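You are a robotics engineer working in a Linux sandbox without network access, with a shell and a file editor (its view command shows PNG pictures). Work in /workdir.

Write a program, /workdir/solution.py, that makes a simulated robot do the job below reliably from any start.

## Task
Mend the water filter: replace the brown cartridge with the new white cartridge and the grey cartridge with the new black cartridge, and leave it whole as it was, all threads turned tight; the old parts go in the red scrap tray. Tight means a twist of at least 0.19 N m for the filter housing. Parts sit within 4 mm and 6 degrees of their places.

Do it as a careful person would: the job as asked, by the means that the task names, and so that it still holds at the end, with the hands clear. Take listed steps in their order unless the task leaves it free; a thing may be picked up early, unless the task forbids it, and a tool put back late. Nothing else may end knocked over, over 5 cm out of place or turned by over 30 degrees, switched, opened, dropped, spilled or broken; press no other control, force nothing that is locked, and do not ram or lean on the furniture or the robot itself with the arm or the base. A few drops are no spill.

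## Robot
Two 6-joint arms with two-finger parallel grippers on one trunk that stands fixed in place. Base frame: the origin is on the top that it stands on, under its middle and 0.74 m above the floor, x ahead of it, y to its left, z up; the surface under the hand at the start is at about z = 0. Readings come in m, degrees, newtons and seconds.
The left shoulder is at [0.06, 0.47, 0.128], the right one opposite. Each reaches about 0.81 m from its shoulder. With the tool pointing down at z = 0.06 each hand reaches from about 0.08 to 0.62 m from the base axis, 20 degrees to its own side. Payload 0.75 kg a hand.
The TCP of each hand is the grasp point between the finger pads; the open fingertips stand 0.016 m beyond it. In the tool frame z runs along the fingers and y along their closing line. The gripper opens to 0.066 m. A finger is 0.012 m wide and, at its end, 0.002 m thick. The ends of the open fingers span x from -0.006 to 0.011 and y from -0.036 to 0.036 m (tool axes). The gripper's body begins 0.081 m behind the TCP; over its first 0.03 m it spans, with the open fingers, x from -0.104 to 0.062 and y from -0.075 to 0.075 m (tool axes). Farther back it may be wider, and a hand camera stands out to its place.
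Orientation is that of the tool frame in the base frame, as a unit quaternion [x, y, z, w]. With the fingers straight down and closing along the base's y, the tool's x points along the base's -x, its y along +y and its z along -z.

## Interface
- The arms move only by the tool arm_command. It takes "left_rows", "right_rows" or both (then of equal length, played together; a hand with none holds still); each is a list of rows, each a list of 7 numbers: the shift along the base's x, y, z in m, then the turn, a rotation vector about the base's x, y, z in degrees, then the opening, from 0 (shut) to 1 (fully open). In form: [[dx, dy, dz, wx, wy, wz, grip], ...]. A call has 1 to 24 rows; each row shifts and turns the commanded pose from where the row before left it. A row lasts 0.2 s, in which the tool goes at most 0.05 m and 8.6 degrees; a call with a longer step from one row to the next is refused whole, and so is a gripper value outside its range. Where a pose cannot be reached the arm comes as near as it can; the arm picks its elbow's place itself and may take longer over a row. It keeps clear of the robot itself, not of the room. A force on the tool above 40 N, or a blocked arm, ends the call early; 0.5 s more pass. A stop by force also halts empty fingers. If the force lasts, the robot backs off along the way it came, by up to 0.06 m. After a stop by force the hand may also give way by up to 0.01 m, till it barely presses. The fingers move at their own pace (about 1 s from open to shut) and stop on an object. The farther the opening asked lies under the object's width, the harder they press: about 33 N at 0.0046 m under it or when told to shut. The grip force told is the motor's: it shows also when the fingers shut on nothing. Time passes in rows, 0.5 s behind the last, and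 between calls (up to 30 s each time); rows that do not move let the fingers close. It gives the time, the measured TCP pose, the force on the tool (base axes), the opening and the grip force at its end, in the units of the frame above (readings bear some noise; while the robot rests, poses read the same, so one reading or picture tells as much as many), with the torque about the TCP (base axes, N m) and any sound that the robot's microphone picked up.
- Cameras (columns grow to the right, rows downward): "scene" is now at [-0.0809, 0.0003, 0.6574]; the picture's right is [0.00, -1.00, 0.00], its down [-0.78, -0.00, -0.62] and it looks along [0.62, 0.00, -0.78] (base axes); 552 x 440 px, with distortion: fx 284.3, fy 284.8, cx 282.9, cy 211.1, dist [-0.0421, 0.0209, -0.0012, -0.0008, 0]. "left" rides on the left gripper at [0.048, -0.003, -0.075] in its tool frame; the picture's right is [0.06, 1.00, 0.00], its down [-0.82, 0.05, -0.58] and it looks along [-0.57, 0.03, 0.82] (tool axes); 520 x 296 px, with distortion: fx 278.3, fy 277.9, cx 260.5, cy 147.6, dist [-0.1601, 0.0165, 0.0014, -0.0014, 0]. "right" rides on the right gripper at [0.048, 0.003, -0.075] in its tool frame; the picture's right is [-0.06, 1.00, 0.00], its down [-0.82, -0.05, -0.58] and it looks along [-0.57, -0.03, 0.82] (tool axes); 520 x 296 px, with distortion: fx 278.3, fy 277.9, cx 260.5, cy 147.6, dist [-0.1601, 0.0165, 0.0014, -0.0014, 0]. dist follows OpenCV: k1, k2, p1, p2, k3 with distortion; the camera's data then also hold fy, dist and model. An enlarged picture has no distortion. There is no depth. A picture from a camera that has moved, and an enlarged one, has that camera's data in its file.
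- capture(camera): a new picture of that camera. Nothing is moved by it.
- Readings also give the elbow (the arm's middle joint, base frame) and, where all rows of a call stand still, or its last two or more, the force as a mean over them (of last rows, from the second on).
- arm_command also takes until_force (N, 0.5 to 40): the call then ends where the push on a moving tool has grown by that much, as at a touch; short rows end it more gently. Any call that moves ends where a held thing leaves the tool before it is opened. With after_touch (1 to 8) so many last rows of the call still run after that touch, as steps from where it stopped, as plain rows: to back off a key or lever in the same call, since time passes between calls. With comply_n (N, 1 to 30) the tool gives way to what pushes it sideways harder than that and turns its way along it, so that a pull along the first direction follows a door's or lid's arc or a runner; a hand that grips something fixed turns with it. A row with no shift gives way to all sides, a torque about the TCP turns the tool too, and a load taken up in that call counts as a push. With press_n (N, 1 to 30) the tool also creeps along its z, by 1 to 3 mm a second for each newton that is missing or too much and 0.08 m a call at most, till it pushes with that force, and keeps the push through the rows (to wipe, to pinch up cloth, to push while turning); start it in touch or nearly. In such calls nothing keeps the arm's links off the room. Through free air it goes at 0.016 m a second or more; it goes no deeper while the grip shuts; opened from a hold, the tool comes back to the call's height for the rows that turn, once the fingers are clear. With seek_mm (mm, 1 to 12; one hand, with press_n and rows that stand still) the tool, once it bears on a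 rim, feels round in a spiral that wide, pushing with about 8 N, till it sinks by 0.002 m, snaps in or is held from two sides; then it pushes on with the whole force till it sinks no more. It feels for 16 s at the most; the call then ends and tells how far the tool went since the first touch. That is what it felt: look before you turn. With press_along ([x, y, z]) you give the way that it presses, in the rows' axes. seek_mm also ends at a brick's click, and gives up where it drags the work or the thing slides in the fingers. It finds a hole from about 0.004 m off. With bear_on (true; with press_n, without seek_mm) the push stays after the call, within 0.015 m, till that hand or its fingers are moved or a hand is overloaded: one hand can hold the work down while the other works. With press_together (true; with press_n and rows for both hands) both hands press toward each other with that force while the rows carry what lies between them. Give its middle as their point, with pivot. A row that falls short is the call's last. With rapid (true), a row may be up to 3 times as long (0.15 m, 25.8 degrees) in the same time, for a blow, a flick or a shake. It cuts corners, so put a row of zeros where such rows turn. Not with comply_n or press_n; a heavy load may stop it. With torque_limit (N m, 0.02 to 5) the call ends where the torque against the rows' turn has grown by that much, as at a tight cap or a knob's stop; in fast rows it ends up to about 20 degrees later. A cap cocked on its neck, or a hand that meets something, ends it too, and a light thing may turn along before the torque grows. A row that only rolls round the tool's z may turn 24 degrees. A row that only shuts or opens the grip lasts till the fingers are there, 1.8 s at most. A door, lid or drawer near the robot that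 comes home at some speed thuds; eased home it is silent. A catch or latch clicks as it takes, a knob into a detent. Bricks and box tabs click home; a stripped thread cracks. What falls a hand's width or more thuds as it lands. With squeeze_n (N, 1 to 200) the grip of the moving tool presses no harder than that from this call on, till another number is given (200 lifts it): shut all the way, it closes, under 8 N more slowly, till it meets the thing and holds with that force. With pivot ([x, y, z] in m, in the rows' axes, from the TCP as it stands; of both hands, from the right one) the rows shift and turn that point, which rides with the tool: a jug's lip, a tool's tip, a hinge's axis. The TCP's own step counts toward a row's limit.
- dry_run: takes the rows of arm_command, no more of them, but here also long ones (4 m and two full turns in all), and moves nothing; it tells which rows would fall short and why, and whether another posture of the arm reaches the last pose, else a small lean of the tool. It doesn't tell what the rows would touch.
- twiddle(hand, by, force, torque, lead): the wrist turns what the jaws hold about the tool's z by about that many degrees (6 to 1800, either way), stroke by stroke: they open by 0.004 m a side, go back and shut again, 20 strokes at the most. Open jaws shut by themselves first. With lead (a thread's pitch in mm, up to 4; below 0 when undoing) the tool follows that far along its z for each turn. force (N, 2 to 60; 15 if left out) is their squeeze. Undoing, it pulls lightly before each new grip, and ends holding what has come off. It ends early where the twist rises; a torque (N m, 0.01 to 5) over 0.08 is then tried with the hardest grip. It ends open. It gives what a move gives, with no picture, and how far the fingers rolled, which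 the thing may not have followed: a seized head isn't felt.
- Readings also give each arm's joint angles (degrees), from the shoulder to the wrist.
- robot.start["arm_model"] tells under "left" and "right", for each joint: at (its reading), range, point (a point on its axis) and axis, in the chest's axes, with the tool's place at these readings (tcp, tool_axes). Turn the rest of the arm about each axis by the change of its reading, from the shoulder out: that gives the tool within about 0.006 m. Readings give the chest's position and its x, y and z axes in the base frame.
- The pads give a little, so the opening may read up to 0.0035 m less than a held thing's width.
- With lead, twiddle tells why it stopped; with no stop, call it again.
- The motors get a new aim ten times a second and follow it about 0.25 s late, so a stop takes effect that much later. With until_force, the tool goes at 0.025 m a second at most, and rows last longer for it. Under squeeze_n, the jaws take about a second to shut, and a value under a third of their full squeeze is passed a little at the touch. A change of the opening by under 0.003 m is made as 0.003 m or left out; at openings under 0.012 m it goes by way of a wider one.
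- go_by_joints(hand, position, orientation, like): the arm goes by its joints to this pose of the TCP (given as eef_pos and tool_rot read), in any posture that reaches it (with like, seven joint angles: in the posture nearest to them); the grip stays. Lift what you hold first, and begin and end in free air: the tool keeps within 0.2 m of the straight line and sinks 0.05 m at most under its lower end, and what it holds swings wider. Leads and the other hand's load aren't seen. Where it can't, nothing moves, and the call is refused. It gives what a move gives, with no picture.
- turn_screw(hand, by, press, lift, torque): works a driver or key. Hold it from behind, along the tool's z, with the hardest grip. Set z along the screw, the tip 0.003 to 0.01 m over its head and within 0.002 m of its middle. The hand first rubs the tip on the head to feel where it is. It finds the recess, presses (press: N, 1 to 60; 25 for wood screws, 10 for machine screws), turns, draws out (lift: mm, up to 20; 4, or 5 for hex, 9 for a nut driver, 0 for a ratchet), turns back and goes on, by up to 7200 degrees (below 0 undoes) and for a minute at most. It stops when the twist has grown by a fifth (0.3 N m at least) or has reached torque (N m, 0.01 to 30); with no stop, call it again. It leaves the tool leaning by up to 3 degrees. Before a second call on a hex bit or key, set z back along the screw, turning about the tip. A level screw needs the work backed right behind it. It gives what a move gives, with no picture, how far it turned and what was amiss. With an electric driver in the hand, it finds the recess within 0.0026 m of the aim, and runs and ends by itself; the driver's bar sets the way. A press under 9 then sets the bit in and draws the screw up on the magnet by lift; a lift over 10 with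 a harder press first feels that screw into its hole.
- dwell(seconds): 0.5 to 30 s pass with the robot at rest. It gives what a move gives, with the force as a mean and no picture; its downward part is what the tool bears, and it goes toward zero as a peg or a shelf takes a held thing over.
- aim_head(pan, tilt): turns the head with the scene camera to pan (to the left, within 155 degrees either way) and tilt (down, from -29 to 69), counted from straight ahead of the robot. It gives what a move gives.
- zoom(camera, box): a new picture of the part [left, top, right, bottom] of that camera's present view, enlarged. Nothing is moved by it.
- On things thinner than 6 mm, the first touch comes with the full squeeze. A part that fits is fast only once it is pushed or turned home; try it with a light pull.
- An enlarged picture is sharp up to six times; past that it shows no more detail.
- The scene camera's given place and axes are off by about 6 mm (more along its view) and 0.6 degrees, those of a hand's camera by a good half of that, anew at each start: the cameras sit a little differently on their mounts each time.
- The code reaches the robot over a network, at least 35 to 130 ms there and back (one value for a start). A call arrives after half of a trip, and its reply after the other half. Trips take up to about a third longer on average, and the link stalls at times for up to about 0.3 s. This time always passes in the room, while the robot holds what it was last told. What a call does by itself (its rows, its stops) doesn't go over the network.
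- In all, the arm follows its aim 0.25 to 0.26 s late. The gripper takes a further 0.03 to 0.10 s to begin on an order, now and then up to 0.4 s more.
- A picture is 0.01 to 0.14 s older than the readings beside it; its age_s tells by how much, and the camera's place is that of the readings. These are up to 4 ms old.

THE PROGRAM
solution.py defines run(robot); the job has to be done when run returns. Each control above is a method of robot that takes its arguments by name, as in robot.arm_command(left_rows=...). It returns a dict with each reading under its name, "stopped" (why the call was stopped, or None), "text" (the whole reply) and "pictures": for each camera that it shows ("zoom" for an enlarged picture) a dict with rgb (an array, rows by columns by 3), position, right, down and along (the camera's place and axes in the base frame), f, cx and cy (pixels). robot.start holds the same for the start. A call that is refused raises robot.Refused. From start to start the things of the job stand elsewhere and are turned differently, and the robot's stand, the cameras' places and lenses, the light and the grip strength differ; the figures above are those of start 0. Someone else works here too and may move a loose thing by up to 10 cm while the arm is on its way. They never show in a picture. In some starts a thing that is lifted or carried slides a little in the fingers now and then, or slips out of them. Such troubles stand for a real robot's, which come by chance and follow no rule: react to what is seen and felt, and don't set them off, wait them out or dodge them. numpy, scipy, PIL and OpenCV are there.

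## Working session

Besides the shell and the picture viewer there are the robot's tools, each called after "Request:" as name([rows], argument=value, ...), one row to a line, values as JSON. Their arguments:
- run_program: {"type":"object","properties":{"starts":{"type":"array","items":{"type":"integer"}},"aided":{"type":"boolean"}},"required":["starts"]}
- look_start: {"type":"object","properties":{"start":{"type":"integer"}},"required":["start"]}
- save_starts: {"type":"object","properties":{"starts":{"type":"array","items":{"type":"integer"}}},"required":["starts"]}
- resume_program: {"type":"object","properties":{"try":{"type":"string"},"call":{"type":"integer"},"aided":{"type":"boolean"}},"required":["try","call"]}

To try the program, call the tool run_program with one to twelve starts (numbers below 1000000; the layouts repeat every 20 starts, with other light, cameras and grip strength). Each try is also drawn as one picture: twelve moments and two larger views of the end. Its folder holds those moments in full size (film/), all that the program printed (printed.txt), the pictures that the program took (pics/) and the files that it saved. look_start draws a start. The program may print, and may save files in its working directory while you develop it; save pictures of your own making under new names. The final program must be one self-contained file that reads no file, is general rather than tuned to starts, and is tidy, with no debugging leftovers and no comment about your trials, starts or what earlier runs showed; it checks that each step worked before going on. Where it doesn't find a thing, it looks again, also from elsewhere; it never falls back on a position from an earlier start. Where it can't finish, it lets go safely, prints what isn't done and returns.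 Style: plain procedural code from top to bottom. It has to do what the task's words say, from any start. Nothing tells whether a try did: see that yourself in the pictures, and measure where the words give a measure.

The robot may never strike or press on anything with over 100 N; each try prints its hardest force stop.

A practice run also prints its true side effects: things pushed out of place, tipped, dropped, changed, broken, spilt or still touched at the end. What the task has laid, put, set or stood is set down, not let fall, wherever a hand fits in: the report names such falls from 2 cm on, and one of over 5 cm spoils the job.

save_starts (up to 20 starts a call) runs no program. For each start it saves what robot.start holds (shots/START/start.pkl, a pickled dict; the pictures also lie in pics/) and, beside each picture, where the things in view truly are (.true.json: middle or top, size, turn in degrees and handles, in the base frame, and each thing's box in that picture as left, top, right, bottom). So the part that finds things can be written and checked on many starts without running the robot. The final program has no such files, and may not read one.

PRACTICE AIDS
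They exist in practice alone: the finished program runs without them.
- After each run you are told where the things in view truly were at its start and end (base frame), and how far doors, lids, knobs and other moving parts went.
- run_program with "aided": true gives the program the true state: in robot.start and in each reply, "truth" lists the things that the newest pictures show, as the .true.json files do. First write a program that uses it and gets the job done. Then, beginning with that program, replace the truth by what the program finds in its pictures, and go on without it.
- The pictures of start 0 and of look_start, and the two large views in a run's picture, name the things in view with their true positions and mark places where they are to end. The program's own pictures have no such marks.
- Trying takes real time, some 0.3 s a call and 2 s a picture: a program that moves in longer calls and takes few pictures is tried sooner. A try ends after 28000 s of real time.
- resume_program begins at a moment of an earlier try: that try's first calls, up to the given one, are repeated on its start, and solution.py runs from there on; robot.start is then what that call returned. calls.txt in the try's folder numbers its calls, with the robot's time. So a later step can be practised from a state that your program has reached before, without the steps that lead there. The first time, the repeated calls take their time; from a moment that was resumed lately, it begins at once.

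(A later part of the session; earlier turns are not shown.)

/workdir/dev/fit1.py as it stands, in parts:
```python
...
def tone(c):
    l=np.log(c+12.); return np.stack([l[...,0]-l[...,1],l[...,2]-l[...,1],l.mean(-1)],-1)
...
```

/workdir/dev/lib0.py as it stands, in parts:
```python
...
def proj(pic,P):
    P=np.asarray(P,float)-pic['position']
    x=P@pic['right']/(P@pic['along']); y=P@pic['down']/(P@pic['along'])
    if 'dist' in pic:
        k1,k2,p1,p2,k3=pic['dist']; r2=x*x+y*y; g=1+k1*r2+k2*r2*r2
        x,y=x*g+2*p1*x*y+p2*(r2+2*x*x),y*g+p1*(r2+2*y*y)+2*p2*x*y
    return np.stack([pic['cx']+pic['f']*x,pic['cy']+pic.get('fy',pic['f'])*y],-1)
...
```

View /workdir/pics/z.png

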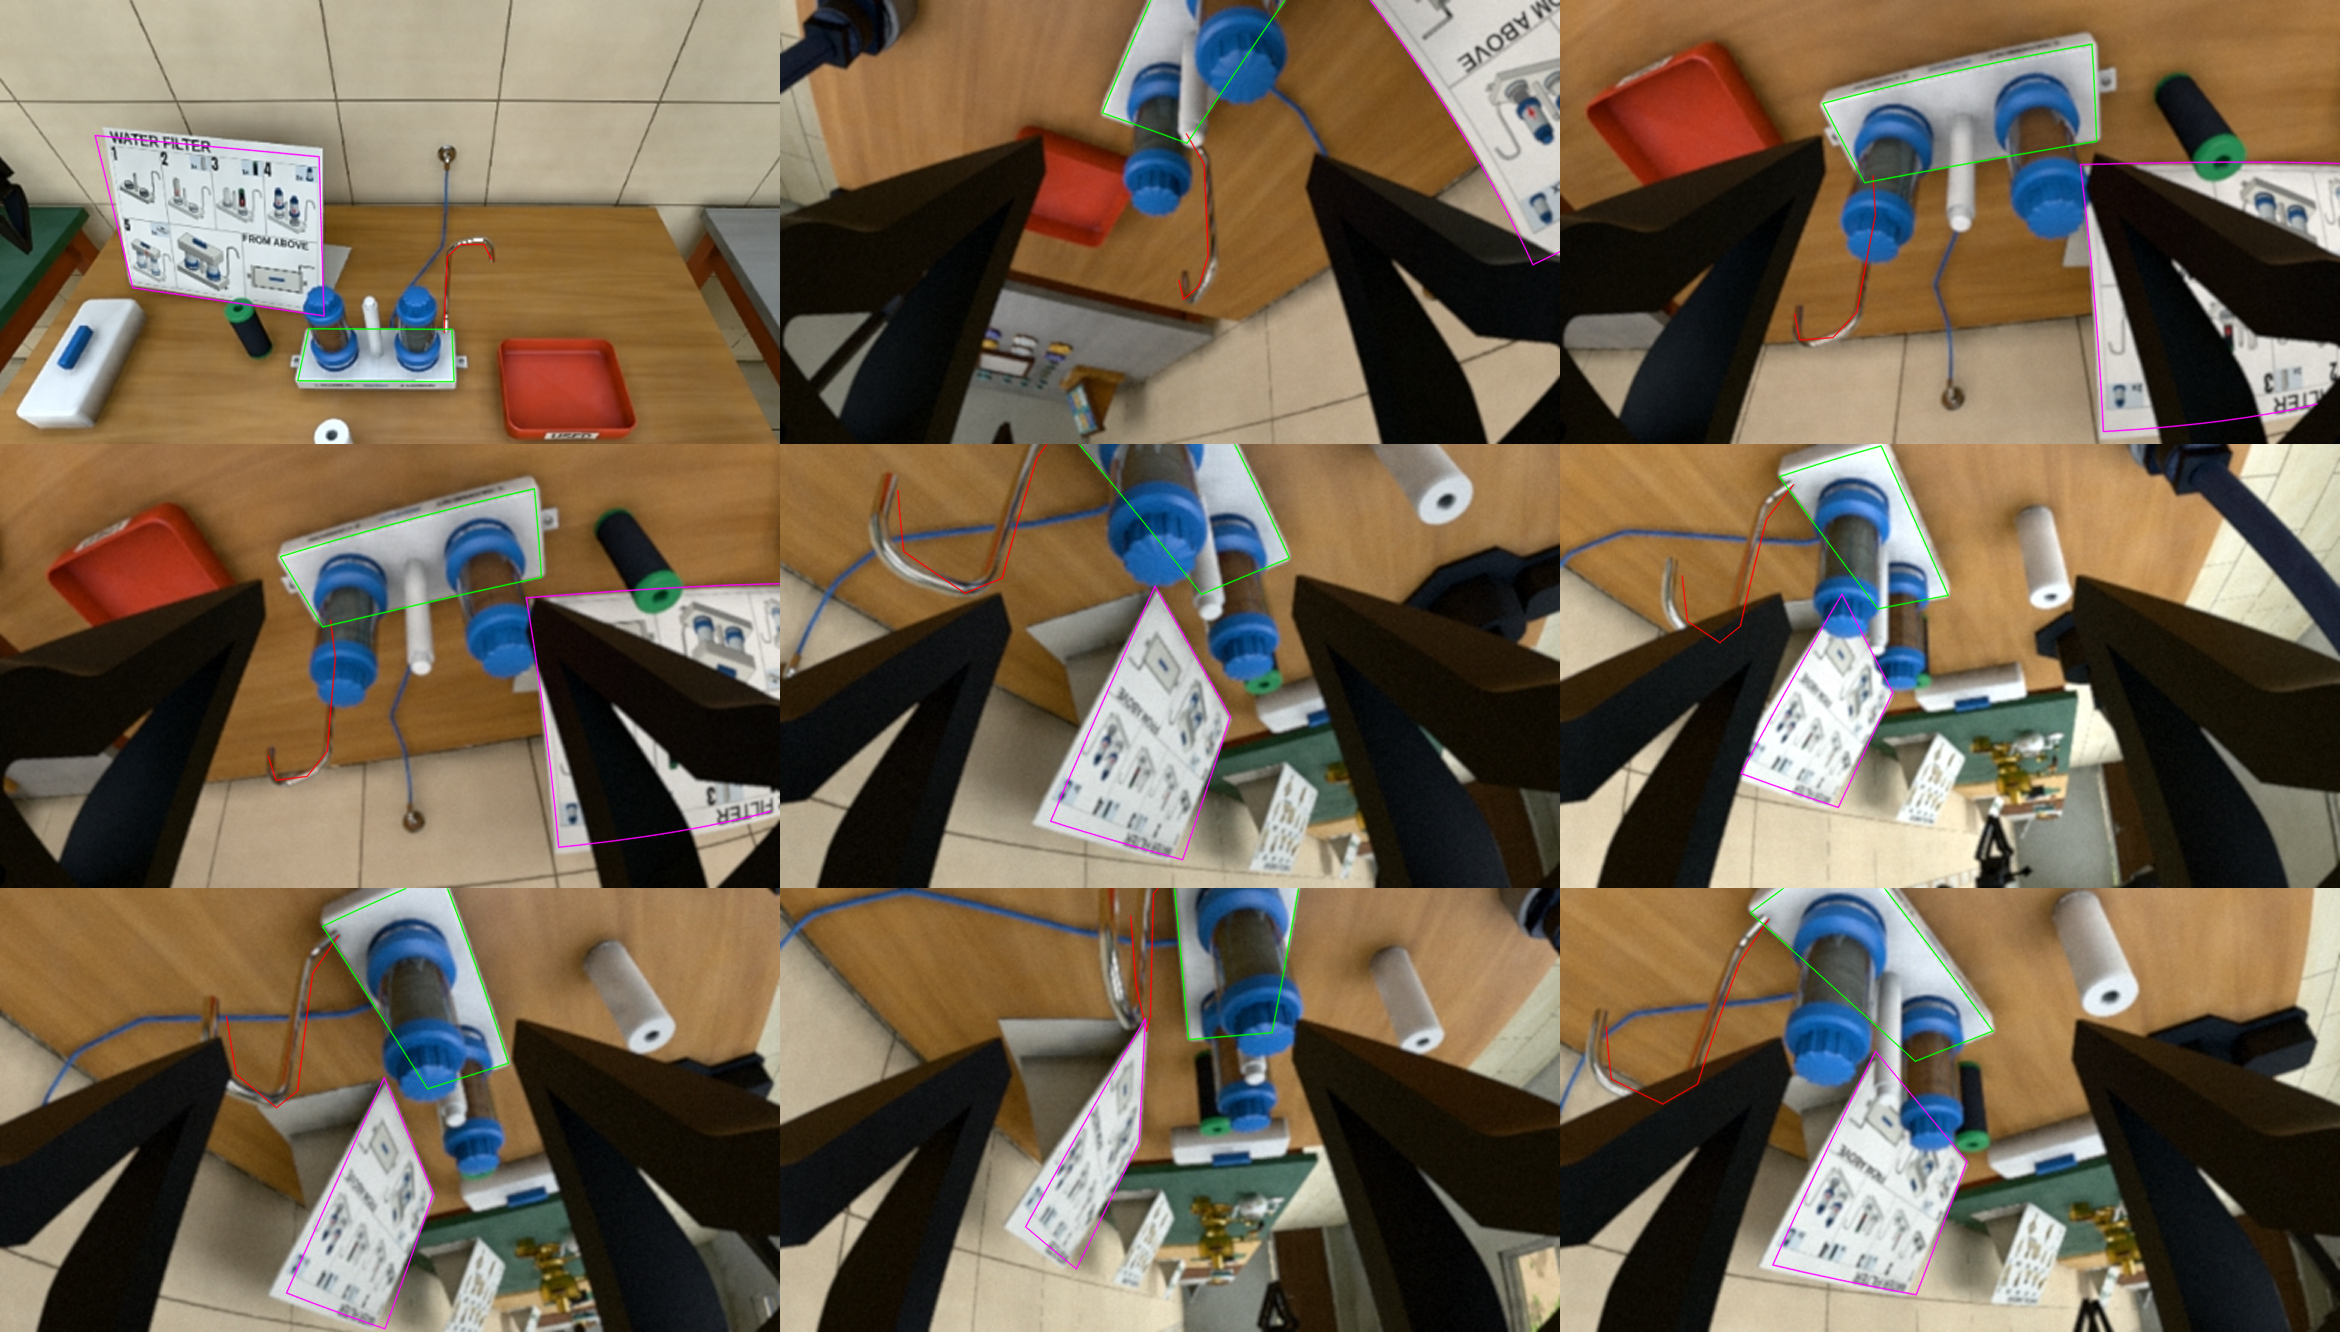

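```bash
cd /workdir
cat > /tmp/h.py <<'EOF'
import sys; sys.path.insert(0,'/workdir/dev')
from fit1 import *
import json
def samp(pic,P,r=1):
    u,v=np.round(proj(pic,P)).astype(int); 
    if not(r<=v<pic['rgb'].shape[0]-r and r<=u<pic['rgb'].shape[1]-r): return np.full(3,np.nan)
    return np.median(pic['rgb'][v-r:v+r+1,u-r:u+r+1].reshape(-1,3),0)
for s in range(0,20,2):
    st=pickle.load(open(f'shots/{s}/start.pkl','rb')); pic=st['pictures']['scene']
    th={t['name']:np.array(t['centre']) for t in json.load(open(f'shots/{s}/pics/000_scene.true.json'))['things'] if 'centre' in t}
    out=[]
    for nm,P in (('wood',[.15,-.2,0]),('cover',th['white filter cover']+[0,.08,.018]),('side',th['white filter cover']+[-.049,.0,-.015]),('tray',th['red scrap tray']-[0,0,.016]),('black',th['black cartridge']+[-.01,0,-.01]),('base',[.06,-.43,.06])):
        c=samp(pic,P); out.append('%s %s'%(nm,c.astype(int)))
    h=st['pictures']['left']['rgb']; out.append('finger %s %s %s'%(h[120,100],h[240,110],np.percentile(h[110:140,60:150].max(-1),[50,99])))
    print(s,' '.join(out))
log=pickle.load(open('runs/011_start0/log.pkl','rb'))
for l in log:
    if 'zoom' in l[1]: print(l[1],np.array(l[2]['along']),round(l[2]['f']),round(l[2]['cx']),round(l[2]['cy']),list(l[2].keys())); break
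print(np.array(log[0][2]['along']))
from PIL import Image
for f,pts in (('151_zoom',dict(cap=(230,120),capside=(250,160),body=(290,260),bodyL=(225,250),wood=(100,200),wood2=(400,130),bore=(258,105))),('159_left',dict(cap=(300,180),body=(272,60),wood=(100,50),wood2=(300,260),bore=(270,160),fing=(100,130),fing2=(440,250))),('154_left',dict(cap=(280,140),body=(268,80),wood=(330,130),bore=(265,130)))):
    im=np.array(Image.open(f'runs/011_start0/pics/{f}.png').convert('RGB')).astype(float)
    print(f,{k:(im[v-1:v+2,u-1:u+2].mean((0,1)).round().tolist(),tone(im[v-1:v+2,u-1:u+2].mean((0,1))).round(2).tolist()) for k,(u,v) in pts.items()})
EOF
python3 /tmp/h.py
```

```text
0 wood [152 112  71] cover [213 226 235] side [193 195 192] tray [184  64  39] black [23 27 36] base [18 11  5] finger [31 28 23] [5 7 7] [ 27. 136.]
2 wood [205 150  92] cover [255 255 247] side [225 217 198] tray [196  65  34] black [33 31 28] base [26 18  7] finger [43 33 13] [21 20  6] [ 17.   239.01]
4 wood [155 116  67] cover [206 211 200] side [173 173 156] tray [153  50  24] black [23 22 19] base [17 13  6] finger [46 37 20] [28 26 11] [ 23. 161.]
6 wood [142  97  50] cover [174 170 158] side [174 164 146] tray [162  50  20] black [17 15 12] base [10 13 13] finger [9 8 2] [12 11  3] [12. 30.]
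8 wood [142 103  53] cover [193 196 195] side [190 192 189] tray [155  49  19] black [22 18 17] base [15 15 16] finger [47 33 14] [11  7  3] [29.   96.01]
10 wood [150 112  60] cover [214 227 219] side [206 212 198] tray [185  69  36] black [24 24 19] base [16 19 16] finger [46 40 23] [14 12  4] [ 42. 189.]
12 wood [135  99  51] cover [168 174 169] side [176 178 169] tray [144  47  19] black [17 17 13] base [12 14 13] finger [32 22  7] [16 13  3] [ 24. 136.]
14 wood [150 108  59] cover [177 177 170] side [192 189 173] tray [158  51  19] black [26 24 19] base [24 25 15] finger [55 40 23] [28 22  4] [ 31.   134.01]
16 wood [138  95  46] cover [188 186 174] side [174 164 146] tray [153  48  17] black [17 13  7] base [19 12  3] finger [18 12  3] [19 14  2] [20.   42.02]
18 wood [177 135  82] cover [217 222 211] side [215 220 202] tray [187  66  34] black [33 32 29] base [22 16  4] finger [45 35 17] [20 20  9] [28.   85.05]
scenezoom [ 0.6211  0.0024 -0.7837] 1705 671 177 ['position', 'right', 'down', 'along', 'f', 'cx', 'cy', 'age_s', 'rgb']
[ 0.6211  0.0024 -0.7837]
151_zoom {'cap': ([157.0, 128.0, 82.0], [0.18, -0.4, 4.87]), 'capside': ([168.0, 138.0, 89.0], [0.18, -0.39, 4.94]), 'body': ([135.0, 85.0, 34.0], [0.41, -0.75, 4.46]), 'bodyL': ([180.0, 190.0, 196.0], [-0.05, 0.03, 5.3]), 'wood': ([134.0, 100.0, 55.0], [0.27, -0.52, 4.64]), 'wood2': ([129.0, 95.0, 48.0], [0.28, -0.58, 4.57]), 'bore': ([47.0, 32.0, 3.0], [0.28, -1.11, 3.52])}
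159_left {'cap': ([89.0, 64.0, 24.0], [0.28, -0.76, 4.17]), 'body': ([120.0, 71.0, 25.0], [0.46, -0.81, 4.31]), 'wood': ([142.0, 106.0, 74.0], [0.27, -0.31, 4.75]), 'wood2': ([109.0, 76.0, 43.0], [0.32, -0.47, 4.43]), 'bore': ([27.0, 15.0, 1.0], [0.37, -0.75, 3.16]), 'fing': ([29.0, 20.0, 13.0], [0.24, -0.26, 3.46]), 'fing2': ([5.0, 8.0, 8.0], [-0.16, -0.01, 2.93])}
154_left {'cap': ([130.0, 99.0, 55.0], [0.24, -0.5, 4.63]), 'body': ([116.0, 68.0, 22.0], [0.47, -0.85, 4.26]), 'wood': ([121.0, 83.0, 40.0], [0.34, -0.61, 4.46]), 'bore': ([24.0, 13.0, 0.0], [0.38, -0.71, 3.1])}
```

```bash
mkdir -p /workdir/src && cd /workdir/src && cat > a_base.py <<'EOF'
"""Mends the water filter with two arms.

Each thing is modelled by convex pieces. Matching their outlines to the pictures finds the
things and, at the same time, shows how far the cameras and the joint readings are off. The same
pieces keep the hands and their loads clear of everything else.

Poses are 4 x 4 frames, in metres and radians. A thing's frame lies in the middle of its foot.
"""
import cv2
import numpy as np
from numpy.linalg import inv, norm
from scipy.sparse.csgraph import dijkstra
from scipy.spatial.transform import Rotation

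HANDS = ('left', 'right')
UP = np.array([0.0, 0.0, 1.0])

state = {}   # the robot, its latest readings and what has been learnt of its errors
things = {}  # name -> kind, what it is on (None while it is lost) and its pose on that


class Trouble(Exception):
    """A step did not work."""


# ------------------------------------------------------------------------------------ frames

def frame(place=(0, 0, 0), turn=(0, 0, 0)):
    result = np.eye(4)
    result[:3, :3] = cv2.Rodrigues(np.array(turn, float))[0]
    result[:3, 3] = place
    return result


def spin(degrees):
    return frame(turn=(0, 0, np.radians(degrees)))


def about(point, turn, shift=0):
    """A turn about a point, then a shift."""
    result = frame(turn=turn)
    result[:3, 3] = point - result[:3, :3] @ point + shift
    return result


def raised(pose, height):
    return frame((0, 0, height)) @ pose


def apply(pose, points):
    return np.asarray(points) @ pose[..., :3, :3].swapaxes(-1, -2) + pose[..., None, :3, 3]


def difference(start, end):
    """The shift and the rotation vector that lead from one pose to the other."""
    return end[:3, 3] - start[:3, 3], Rotation.from_matrix(end[:3, :3] @ start[:3, :3].T).as_rotvec()


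def unit(vectors):
    return vectors / (norm(vectors, axis=-1, keepdims=True) + 1e-12)


def angle(first, second):
    return np.degrees(np.arccos(np.clip((first * second).sum(-1), -1, 1)))


def grid(*values):
    return np.stack(np.meshgrid(*values, indexing='ij'), -1).reshape(-1, len(values))


def leaning(tilt):
    """A tool frame that points down, leaning by tilt degrees toward +x, and closes along y."""
    return frame(turn=(0, np.radians(180 - tilt), 0))


# ------------------------------------------------------------------------------------ shapes

FACES = np.array([(np.cos(a) * np.cos(b), np.sin(a) * np.cos(b), np.sin(b)) for a, b in
                  np.radians(grid(np.arange(0, 360, 22.5), (-60, -30, 0, 30, 60)))] + [UP, -UP])


def piece(colour, corners):
    """A convex piece; one without a colour only hides things and stands in the way."""
    corners = np.array(corners, float)
    middle = corners.mean(0)
    return {'colour': colour, 'corners': corners, 'bounds': (corners @ FACES.T).max(0),
            'middle': middle, 'radius': norm(corners - middle, axis=1).max()}


def lathe(colour, *rings, x=0.0, y=0.0):
    """A round piece through rings of (height, radius)."""
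    turns = np.radians(np.arange(0, 360, 7.5))
    return piece(colour, [(x + r * np.cos(a), y + r * np.sin(a), z) for z, r in rings for a in turns])


def slab(colour, half_x, half_y, corner, *levels):
    """A box with round corners, through levels of (height, inset)."""
    turns = np.radians(np.arange(3.75, 360, 7.5))
    way = np.stack([np.cos(turns), np.sin(turns)], -1)
    core = np.sign(way) * (half_x - corner, half_y - corner)
    return piece(colour, [(*xy, z) for z, inset in levels for xy in core + way * (corner - inset)])


def block(colour, xs, ys, zs):
    return piece(colour, grid(xs, ys, zs))


def cartridge(body, caps=None):
    ends = [lathe('hole', (z, 0.0075)) for z in (0, 0.12)]
    if caps:
        return ends + [lathe(caps, (0, 0.0215), (0.008, 0.0223)), lathe(body, (0.008, 0.022), (0.112, 0.022)),
                       lathe(caps, (0.112, 0.0223), (0.12, 0.0215))]
    return ends + [lathe(body, (0, 0.021), (0.002, 0.022), (0.118, 0.022), (0.12, 0.021))]


SOCKETS = (0.07, -0.07)
SHAPES = {
    'filter': [slab('white', 0.054, 0.13, 0.006, (0, 0), (0.027, 0), (0.03, 0.003)),
               lathe('white', (0.03, 0.011), (0.17, 0.011)), lathe('white', (0.17, 0.008), (0.18, 0.007)),
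               block(None, (0.04, 0.084), (-0.123, -0.11), (0.03, 0.07)),
               block(None, (0.071, 0.085), (-0.123, -0.11), (0.07, 0.2)),
               block(None, (0.071, 0.085), (-0.195, -0.11), (0.18, 0.224))]
    + [lathe('blue', (0.0303, 0.0376), (0.036, 0.0376), y=y) for y in SOCKETS]
    + [lathe('white', (0.036, 0.034), (0.06, 0.034), y=y) for y in SOCKETS],
    'cover': [slab('white', 0.049, 0.119, 0.012, (0, 0), (0.049, 0), (0.0525, 0.0015), (0.054, 0.005)),
              slab('blue', 0.008, 0.04, 0.003, (0.054, 0), (0.069, 0), (0.0711, 0.0009), (0.072, 0.003))],
    'housing': [lathe('blue', (0, 0.039), (0.0175, 0.039), (0.026, 0.03)), lathe(None, (0.026, 0.03), (0.1006, 0.03)),
                lathe('blue', (0.1006, 0.0302), (0.1117, 0.0302), (0.116, 0.027)),
                lathe('blue', (0.116, 0.0201), (0.134, 0.0201))],
    'white': cartridge('white'),
    'black': cartridge(None, 'green'),
    'brown': cartridge('brown'),
    'grey': cartridge('grey'),
    'tray': [block('red', (x * 0.078, x * 0.085), (-0.097, 0.097), (0, 0.04)) for x in (-1, 1)]
    + [block('red', (-0.082, 0.082), (y * 0.093, y * 0.1), (0, 0.04)) for y in (-1, 1)]
    + [block('red', (-0.078, 0.078), (-0.093, 0.093), (0, 0.004))],
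    'leaflet': [piece('white', [(x, y, z) for x, z in ((-0.0965, 0), (0.056, 0.265)) for y in (-0.21, 0.21)]),
                block('white', (-0.09, 0.0965), (-0.21, 0.21), (0, 0.002))],
    'fingers': [piece('black', [(x, side * y, z) for z, xs, ys in ((0.016, (-0.006, 0.004), (0.033, 0.035)),
                                                                     (-0.012, (-0.0105, 0.013), (0.033, 0.046)))
                                for x in xs for y in ys]) for side in (-1, 1)],
    'robot': [lathe(None, (0, 0.05), (0.6, 0.05), x=-0.01)]
    + [lathe(None, (0, r), (z, r), x=0.06, y=y) for r, z in ((0.115, 0.04), (0.07, 0.16)) for y in (-0.47, 0.47)],
}
CARTRIDGES = ('white', 'black', 'brown', 'grey')
WIDTH = {'cover': 0.0155, 'housing': 0.039, **dict.fromkeys(CARTRIDGES, 0.0445)}  # where it is held
PINCH = {'cover': 0.065, 'housing': 0.1275, **dict.fromkeys(CARTRIDGES, 0.102)}   # how high it is held

COVER_SEAT = 0.14      # heights of the feet of the parts on the filter
CARTRIDGE_SEAT = 0.036
HOUSING_TIGHT = 0.048
HOUSING_LOOSE = 0.057
THREAD_PITCH = 0.003
TRAY_FLOOR = 0.004


def distance(part, points):
    return (points @ FACES.T - part['bounds']).max(-1)


def skin(kind):
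    """Points spread over the surface of a thing."""
    points = []
    for part in SHAPES[kind]:
        low, high = part['corners'].min(0), part['corners'].max(0)
        inner = grid(*[np.linspace(a, b, 2 + int((b - a) / 0.016)) for a, b in zip(low, high)])
        points += [part['corners'][::3], inner[abs(distance(part, inner) + 0.002) < 0.0035]]
    points = np.vstack(points)
    return points[np.unique(np.round(points / 0.012), axis=0, return_index=True)[1]]


SKIN = {kind: skin(kind) for kind in WIDTH}


# ------------------------------------------------------------------- the arms and their errors

UPPER_ARM, FOREARM, WRIST_TO_TCP = 0.306, 0.3, 0.2

# One vector holds all that is estimated. Its last three parts are taken anew for each look.
MOUNT = {'scene': slice(0, 6), 'left': slice(6, 12), 'right': slice(12, 18)}  # camera on its mount
OFFSETS = {'left': slice(18, 24), 'right': slice(24, 30)}                     # joint readings
FILTER = slice(30, 33)                                                        # x, y and heading
SLACK = {'left': slice(33, 39), 'right': slice(39, 45)}                       # play of the tool
MOVE = slice(45, 51)                                                          # the thing looked at
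LASTING = 33
FIRST_DOUBT = np.r_[[0.005] * 3, [0.008] * 3, ([0.005] * 3 + [0.007] * 3) * 2,
                    [0.015, 0.01, 0.01, 0.04, 0.04, 0.05] * 2, 0.05, 0.05, 0.2]
DRIFT = np.r_[[0.0] * 18, [0.0004, 0.0004, 0.0004, 0.001, 0.001, 0.001] * 2, [0.0] * 3]
SLACK_DOUBT = np.array(([0.0005] * 3 + [0.003] * 3) * 2)


def joints(hand, tools):
    """A point on each of the six joint axes and their directions, for one tool frame or many."""
    along = tools[..., :3, 2]
    wrist = tools[..., :3, 3] - WRIST_TO_TCP * along
    shoulder = state['shoulder'][hand] + 0 * wrist
    span = norm(wrist - shoulder, axis=-1, keepdims=True)
    line = (wrist - shoulder) / span
    side = unit(np.cross(UP, line))
    cosine = np.clip((UPPER_ARM ** 2 + span ** 2 - FOREARM ** 2) / (2 * UPPER_ARM * span), -1, 1)
    elbow = shoulder + UPPER_ARM * (cosine * line + np.sqrt(1 - cosine ** 2) * np.cross(line, side))
    fore = unit(wrist - elbow)
    return ([shoulder, shoulder, elbow, wrist, wrist, wrist],
            [UP, side, side, fore, unit(np.cross(fore, along)), along])


def skewed(pose, axes, offsets):
    """The tool frame after each joint has turned on by its offset."""
    for point, axis, offset in reversed(list(zip(*axes, offsets))):
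        pose = about(point, axis * offset) @ pose
    return pose


def reading(hand, reply=None):
    reply = reply or state['reply']
    return frame(reply[hand + '_eef_pos'], Rotation.from_quat(reply[hand + '_tool_rot']).as_rotvec())


def arms_now():
    return {hand: (reading(hand), joints(hand, reading(hand))) for hand in HANDS}


def anchor(on, errors=None, arms=None):
    """The true frame of what a thing is on: the table, the filter or a hand."""
    errors = state['errors'] if errors is None else errors
    if on in HANDS:
        told, axes = arms[on] if arms else (reading(on), joints(on, reading(on)))
        return skewed(told, axes, errors[OFFSETS[on]]) @ frame(*errors[SLACK[on]].reshape(2, 3))
    if on == 'table':
        return np.eye(4)
    x, y, heading = errors[FILTER]
    return frame((x, y, 0), (0, 0, heading))


def place_of(name):
    return anchor(things[name]['on']) @ things[name]['pose']


def note(name, on, place):
    """Records that a thing is on something, at this place in the room."""
    things[name].update(on=on, pose=inv(anchor(on)) @ place)


def ask(control, **arguments):
    robot = state['robot']
    try:
        reply = getattr(robot, control)(**arguments)
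    except robot.Refused as refusal:
        raise Trouble(f'{control} was refused: {refusal}')
    if 'left_eef_pos' in reply:
        state['reply'] = reply
    return reply


EOF
cat > b_see.py <<'EOF'
# ------------------------------------------------------------------------------------ seeing

# How far a thing may be from its recorded pose (shift, turn), by what it is on. A part is on
# 'filter' when it is fast there, and in 'socket' while it is loose.
PLAY = {'table': (0.03, 0.03, 0.0007, 0.005, 0.005, 0.3),
        'socket': (0.003, 0.003, 0.01, 0.03, 0.03, 0.1),
        **dict.fromkeys(HANDS, (0.005, 0.0015, 0.006, 0.03, 0.15, 0.04))}


def as_view(camera, picture):
    told = np.eye(4)
    told[:3] = np.column_stack([picture[key] for key in ('right', 'down', 'along', 'position')])
    return {'camera': camera, 'told': told, 'arms': arms_now(), 'rgb': picture['rgb'].astype(np.float32),
            'f': np.array([picture['f'], picture.get('fy', picture['f'])]),
            'centre': np.array([picture['cx'], picture['cy']]), 'dist': picture.get('dist', [0] * 5)}


def take(camera):
    state['views'][camera] = as_view(camera, ask('capture', camera=camera)['pictures'][camera])
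    return state['views'][camera]


def enlarge(camera, point, half):
    """A picture of the surroundings of a point, half metres wide to each side."""
    view = state['views'][camera]
    seen = apply(inv(eye(view)), [point])
    size = np.array(view['rgb'].shape[1::-1], float)
    reach = size * min(half * view['f'][0] / seen[0, 2] / size[0], 0.5)
    middle = np.clip(pixels(view, seen)[0], reach, size - reach)
    box = [float(v) for v in np.r_[middle - reach, middle + reach]]
    return as_view(camera, ask('zoom', camera=camera, box=box)['pictures']['zoom'])


def eye(view, errors=None):
    """The true frame of the camera."""
    errors = state['errors'] if errors is None else errors
    camera, told = view['camera'], view['told']
    if camera in HANDS:
        told = anchor(camera, errors, view['arms']) @ inv(view['arms'][camera][0]) @ told
    return told @ frame(*errors[MOUNT[camera]].reshape(2, 3))


def pixels(view, points):
    """Where points, given in the camera's frame, lie in the picture."""
    x, y = np.clip(points[:, :2] / np.maximum(points[:, 2:], 1e-3), -1.4, 1.4).T
    k1, k2, p1, p2, _ = view['dist']
    r2 = x * x + y * y
    bend = 1 + k1 * r2 + k2 * r2 * r2
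    bent = [x * bend + 2 * p1 * x * y + p2 * (r2 + 2 * x * x), y * bend + p1 * (r2 + 2 * y * y) + 2 * p2 * x * y]
    return view['centre'] + view['f'] * np.stack(bent, -1)


def colours(view, spots):
    """The picture's colours at a table of pixel positions; NaN outside it."""
    spots = spots.astype(np.float32)
    return cv2.remap(view['rgb'], spots[..., 0], spots[..., 1], cv2.INTER_LINEAR, borderValue=(np.nan,) * 3)


def tone(rgb):
    """Redness, blueness and lightness, on a scale that the light's strength hardly changes."""
    red, green, blue = np.moveaxis(np.log(rgb + 12), -1, 0)
    return np.stack([red - green, blue - green, (red + green + blue) / 3], -1)


def is_black(rgb):
    return rgb.max(-1) < 58


def looks(rgb, colour):
    red, blue, light = np.moveaxis(tone(rgb), -1, 0)
    if colour == 'blue':
        return (blue - red > 0.85) & (blue > 0.1)
    if colour == 'green':
        return (red < -0.45) & (blue < -0.1)
    if colour == 'red':
        return red > 0.7
    if colour == 'brown':
        return (red > 0.08) & (red < 0.65) & (blue < -0.25)
    if colour in ('white', 'grey'):
        return (abs(red) < 0.22) & (abs(blue) < 0.4) & (light > (4.5 if colour == 'white' else 3.9))
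    return is_black(rgb) if colour == 'black' else light < 5.0


def is_edge(inside, outside, colour):
    """Whether two colours fit the inner and the outer side of a piece's outline."""
    step = tone(inside) - tone(outside)
    if colour == 'hole':
        return step[..., 2] < -0.35
    if colour in ('white', 'grey', 'brown'):
        weight = (1, 1, 0.5 if colour == 'brown' else 0)
        return looks(inside, colour) & (norm(step * weight, axis=-1) > 0.15)
    return looks(inside, colour) & ~looks(outside, colour) & (norm(step, axis=-1) > 0.2)


def is_hidden(inside, outside, colour):
    """Whether the picture's border or the black arm covers this bit of an outline."""
    hidden = np.isnan(inside[..., 0] + outside[..., 0])
    if colour not in ('hole', 'black'):
        hidden |= is_black(inside)
    if colour != 'green':
        hidden |= is_black(outside)
    return hidden


def outline(view, seen_at, wanted):
    """Points along the outlines of the wanted things, where nothing else covers them.

    seen_at gives the pose of each thing in the camera's frame. The result lists, for each piece,
    the thing, the colour, the points in the camera's frame and the outward normals in the picture.
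    """
    solids = []
    for name, pose in seen_at.items():
        for part in SHAPES[things[name]['kind']]:
            corners = apply(pose, part['corners'])
            if corners[:, 2].min() > 0.02:
                flat = corners[:, :2] / corners[:, 2:] * view['f'][0]
                order = cv2.convexHull(flat.astype(np.float32), returnPoints=False)[:, 0]
                sides = np.roll(flat[order], -1, 0) - flat[order]
                solids.append((name, part, corners[order], flat[order], sides, unit(sides[:, ::-1] * (1, -1))))
    result = []
    for name, part, corners, hull, sides, normals in solids:
        if name not in wanted or not part['colour']:
            continue
        ends = np.r_[0, np.cumsum(norm(sides, axis=1))]
        count = int(np.clip(ends[-1] / 3, 10, 120))
        along = (np.arange(count) + 0.5) * ends[-1] / count
        side = np.searchsorted(ends, along) - 1
        share = ((along - ends[side]) / np.diff(ends)[side])[:, None]
        points = corners[side] * (1 - share) + np.roll(corners, -1, 0)[side] * share
        flat = points[:, :2] / points[:, 2:] * view['f'][0]
        free = norm(points[:, :2], axis=1) < 1.2 * points[:, 2]
        for other, cover, _, rim, _, outward in solids:
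            if cover is part or (rim.min(0) > flat.max(0) + 3).any() or (rim.max(0) < flat.min(0) - 3).any():
                continue
            overlap = (flat @ outward.T - (rim * outward).sum(1)).max(1) < 3
            if cover['colour'] != part['colour'] or part['colour'] == 'hole':
                back = inv(seen_at[other])
                slope = points @ back[:3, :3].T @ FACES.T
                entry = (cover['bounds'] - FACES @ back[:3, 3]) / np.minimum(slope, -1e-9)
                overlap &= np.where(slope < 0, entry, 0).max(1) < 1 - 0.002 / norm(points, axis=1)
            free &= ~overlap
        if free.any():
            result.append((name, part['colour'], points[free], normals[side][free]))
    return result


def shift_scores(view, rims, shifts):
    """How well an outline fits the picture, for each of many shifts (in pixels)."""
    found = visible = total = 0
    for _, colour, points, normals in rims:
        width = np.clip((0.003 if colour == 'hole' else 0.005) * view['f'][0] / points[:, 2:], 1.5, 6)
        spots = pixels(view, points) + shifts[:, None]
        inside, outside = colours(view, spots - normals * width), colours(view, spots + normals * width)
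        shown = ~is_hidden(inside, outside, colour)
        found = found + (is_edge(inside, outside, colour) & shown).sum(1)
        visible, total = visible + shown.sum(1), total + len(points)
    return found / (0.6 * visible + 0.4 * total + 1e-9) + np.zeros(len(shifts))


def find_edges(view, spots, normals, colour, reach):
    """Looks along each normal for the edge: how far out it lies, whether found, whether visible."""
    steps = np.arange(-reach - 4, reach + 5.0)
    strip = colours(view, spots[:, None] + steps[:, None] * normals[:, None])
    inside, outside = (strip[:, 1:-7] + strip[:, 2:-6]) / 2, (strip[:, 6:-2] + strip[:, 7:-1]) / 2
    hidden = is_hidden(inside, outside, colour)
    sharpness = norm((tone(strip[:, 3:-5]) - tone(strip[:, 5:-3])) * (1, 1, 0.5), axis=-1)
    score = np.where(is_edge(inside, outside, colour) & ~hidden, sharpness * np.exp(-(steps[4:-4] / reach) ** 2), 0)
    row, best = np.arange(len(spots)), np.nan_to_num(score).argmax(1)
    for _ in range(2):
        low, rise = outside[row, best] ** 2, inside[row, best] ** 2 - outside[row, best] ** 2
        window = strip[row[:, None], best[:, None] + np.arange(1, 8)] ** 2 - low[:, None]
        filled = np.clip((window * rise[:, None]).sum(-1) / ((rise * rise).sum(-1)[:, None] + 1e-6), 0, 1)
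        offset = steps[best + 4] - 3.5 + filled.sum(1)
        best = np.clip(np.round(np.nan_to_num(offset)).astype(int) + reach, 0, 2 * reach)
    found = (np.nan_to_num(score).max(1) > 0) & np.isfinite(offset)
    return offset, found, found | ~hidden[:, reach]


def seen_poses(view, errors, names, loose):
    """The poses of things in the camera's frame, with the loose one moved as estimated."""
    back = inv(eye(view, errors))
    anchors = {on: back @ anchor(on, errors, view['arms']) for on in {things[name]['on'] for name in names}}
    poses = {}
    for name in names:
        on, pose = things[name]['on'], things[name]['pose']
        poses[name] = anchors[on] @ (moved(name, errors) if name == loose else pose)
    return poses


def moved(name, errors):
    pose = things[name]['pose']
    shift, turn = errors[MOVE].reshape(2, 3)
    return about(np.zeros(3) if things[name]['on'] in HANDS else pose[:3, 3], turn, shift) @ pose


def mark_edges(view, errors, wanted, loose, width, search):
    """Pairs the outlines' points with the edges in the picture, within width metres of them.

    With search (metres), the outline that is in doubt is first slid over the picture.
    """
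    poses = seen_poses(view, errors, [name for name in things if things[name]['on']], loose)
    rims = outline(view, poses, wanted)
    slid = [rim for rim in rims if loose in (None, rim[0])]
    shift = np.zeros(2)
    if search and slid:
        scale = view['f'][0] / np.mean([rim[2][:, 2].mean() for rim in slid])
        steps = np.linspace(-search, search, 2 * int(search / min(0.004, 5 / scale)) + 1)
        shifts = grid(steps, steps)
        scores = shift_scores(view, slid, shifts * scale) - 0.1 * norm(shifts, axis=1) / search
        shift = shifts[scores.argmax()] * scale
    marks = []
    for name, colour, points, normals in rims:
        scale = view['f'][0] / points[:, 2].mean()
        spots = pixels(view, points) + shift * (loose in (None, name))
        offset, found, visible = find_edges(view, spots, normals, colour, int(np.clip(width * scale, 3, 16)))
        marks.append({'name': name, 'points': apply(inv(poses[name]), points)[found], 'normals': normals[found],
                      'edges': (spots + offset[:, None] * normals)[found], 'visible': visible.sum(),
                      'all': len(points), 'noise': np.hypot(0.5, 0.0003 * scale), 'scale': scale})
    return marks


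def misses(views, marks, errors, loose):
    """How far each marked point lies from its edge, in units of its noise."""
    result = [np.zeros(0)]
    for view, view_marks in zip(views, marks):
        poses = seen_poses(view, errors, {mark['name'] for mark in view_marks}, loose)
        for mark in view_marks:
            gap = pixels(view, apply(poses[mark['name']], mark['points'])) - mark['edges']
            result.append((gap * mark['normals']).sum(1) / mark['noise'])
    return np.concatenate(result)


def fit(views, name, search=0.0):
    """Matches a thing, and the filter with it, to pictures taken at one moment.

    If the thing is there, its pose and the robot's errors are brought up to date. Gives 'seen',
    'gone' or, where too little of it would show, 'hidden'.
    """
    firm = [other for other in things if things[other]['on'] == 'filter']
    loose = None if name in firm or name == 'fingers' else name
    judged = firm if name in firm else [name]
    play = PLAY[things[name]['on']] if loose else [1.0] * 6
    doubt = np.diag(np.r_[DRIFT, SLACK_DOUBT, play] ** 2)
    doubt[:LASTING, :LASTING] += state['doubt']
    errors, weight_before = state['errors'].copy(), inv(doubt)
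    for width, slide in ((0.007, search), (0.005, 0), (0.003, 0), (0.0015, 0)):
        marks = [mark_edges(view, errors, firm + [name], loose, width, slide) for view in views]
        for tolerance in (1e3 if slide else 4, width / 0.001, width / 0.0015):
            miss = misses(views, marks, errors, loose)
            slopes = np.stack([misses(views, marks, errors + 1e-5 * one, loose) - miss
                               for one in np.eye(len(errors))], 1) / 1e-5
            trust = 0.15 / (1 + (miss / tolerance) ** 2)
            weight = weight_before + slopes.T @ (slopes * trust[:, None])
            errors -= np.linalg.solve(weight, slopes.T @ (trust * miss) + weight_before @ (errors - state['errors']))
    marks = [[mark for mark in view_marks if mark['name'] in judged] for view_marks in marks]
    matched = (abs(misses(views, marks, errors, loose)) < (5 if name in ('tray', 'leaflet') else 2)).sum()
    visible, whole = [sum(mark[key] for view_marks in marks for mark in view_marks) for key in ('visible', 'all')]
    change = (errors - state['errors'])[:LASTING]
    surprise = change @ weight_before[:LASTING, :LASTING] @ change
    if visible < max(12, 0.2 * whole):
        return 'hidden'
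    if matched < 0.5 * visible or surprise > 60:
        return 'gone'
    if loose:
        things[name]['pose'] = moved(name, errors)
    state['errors'][:LASTING] = errors[:LASTING]
    state['doubt'] = inv(weight)[:LASTING, :LASTING]
    return 'seen'


EOF
```

```text
(no output)
```

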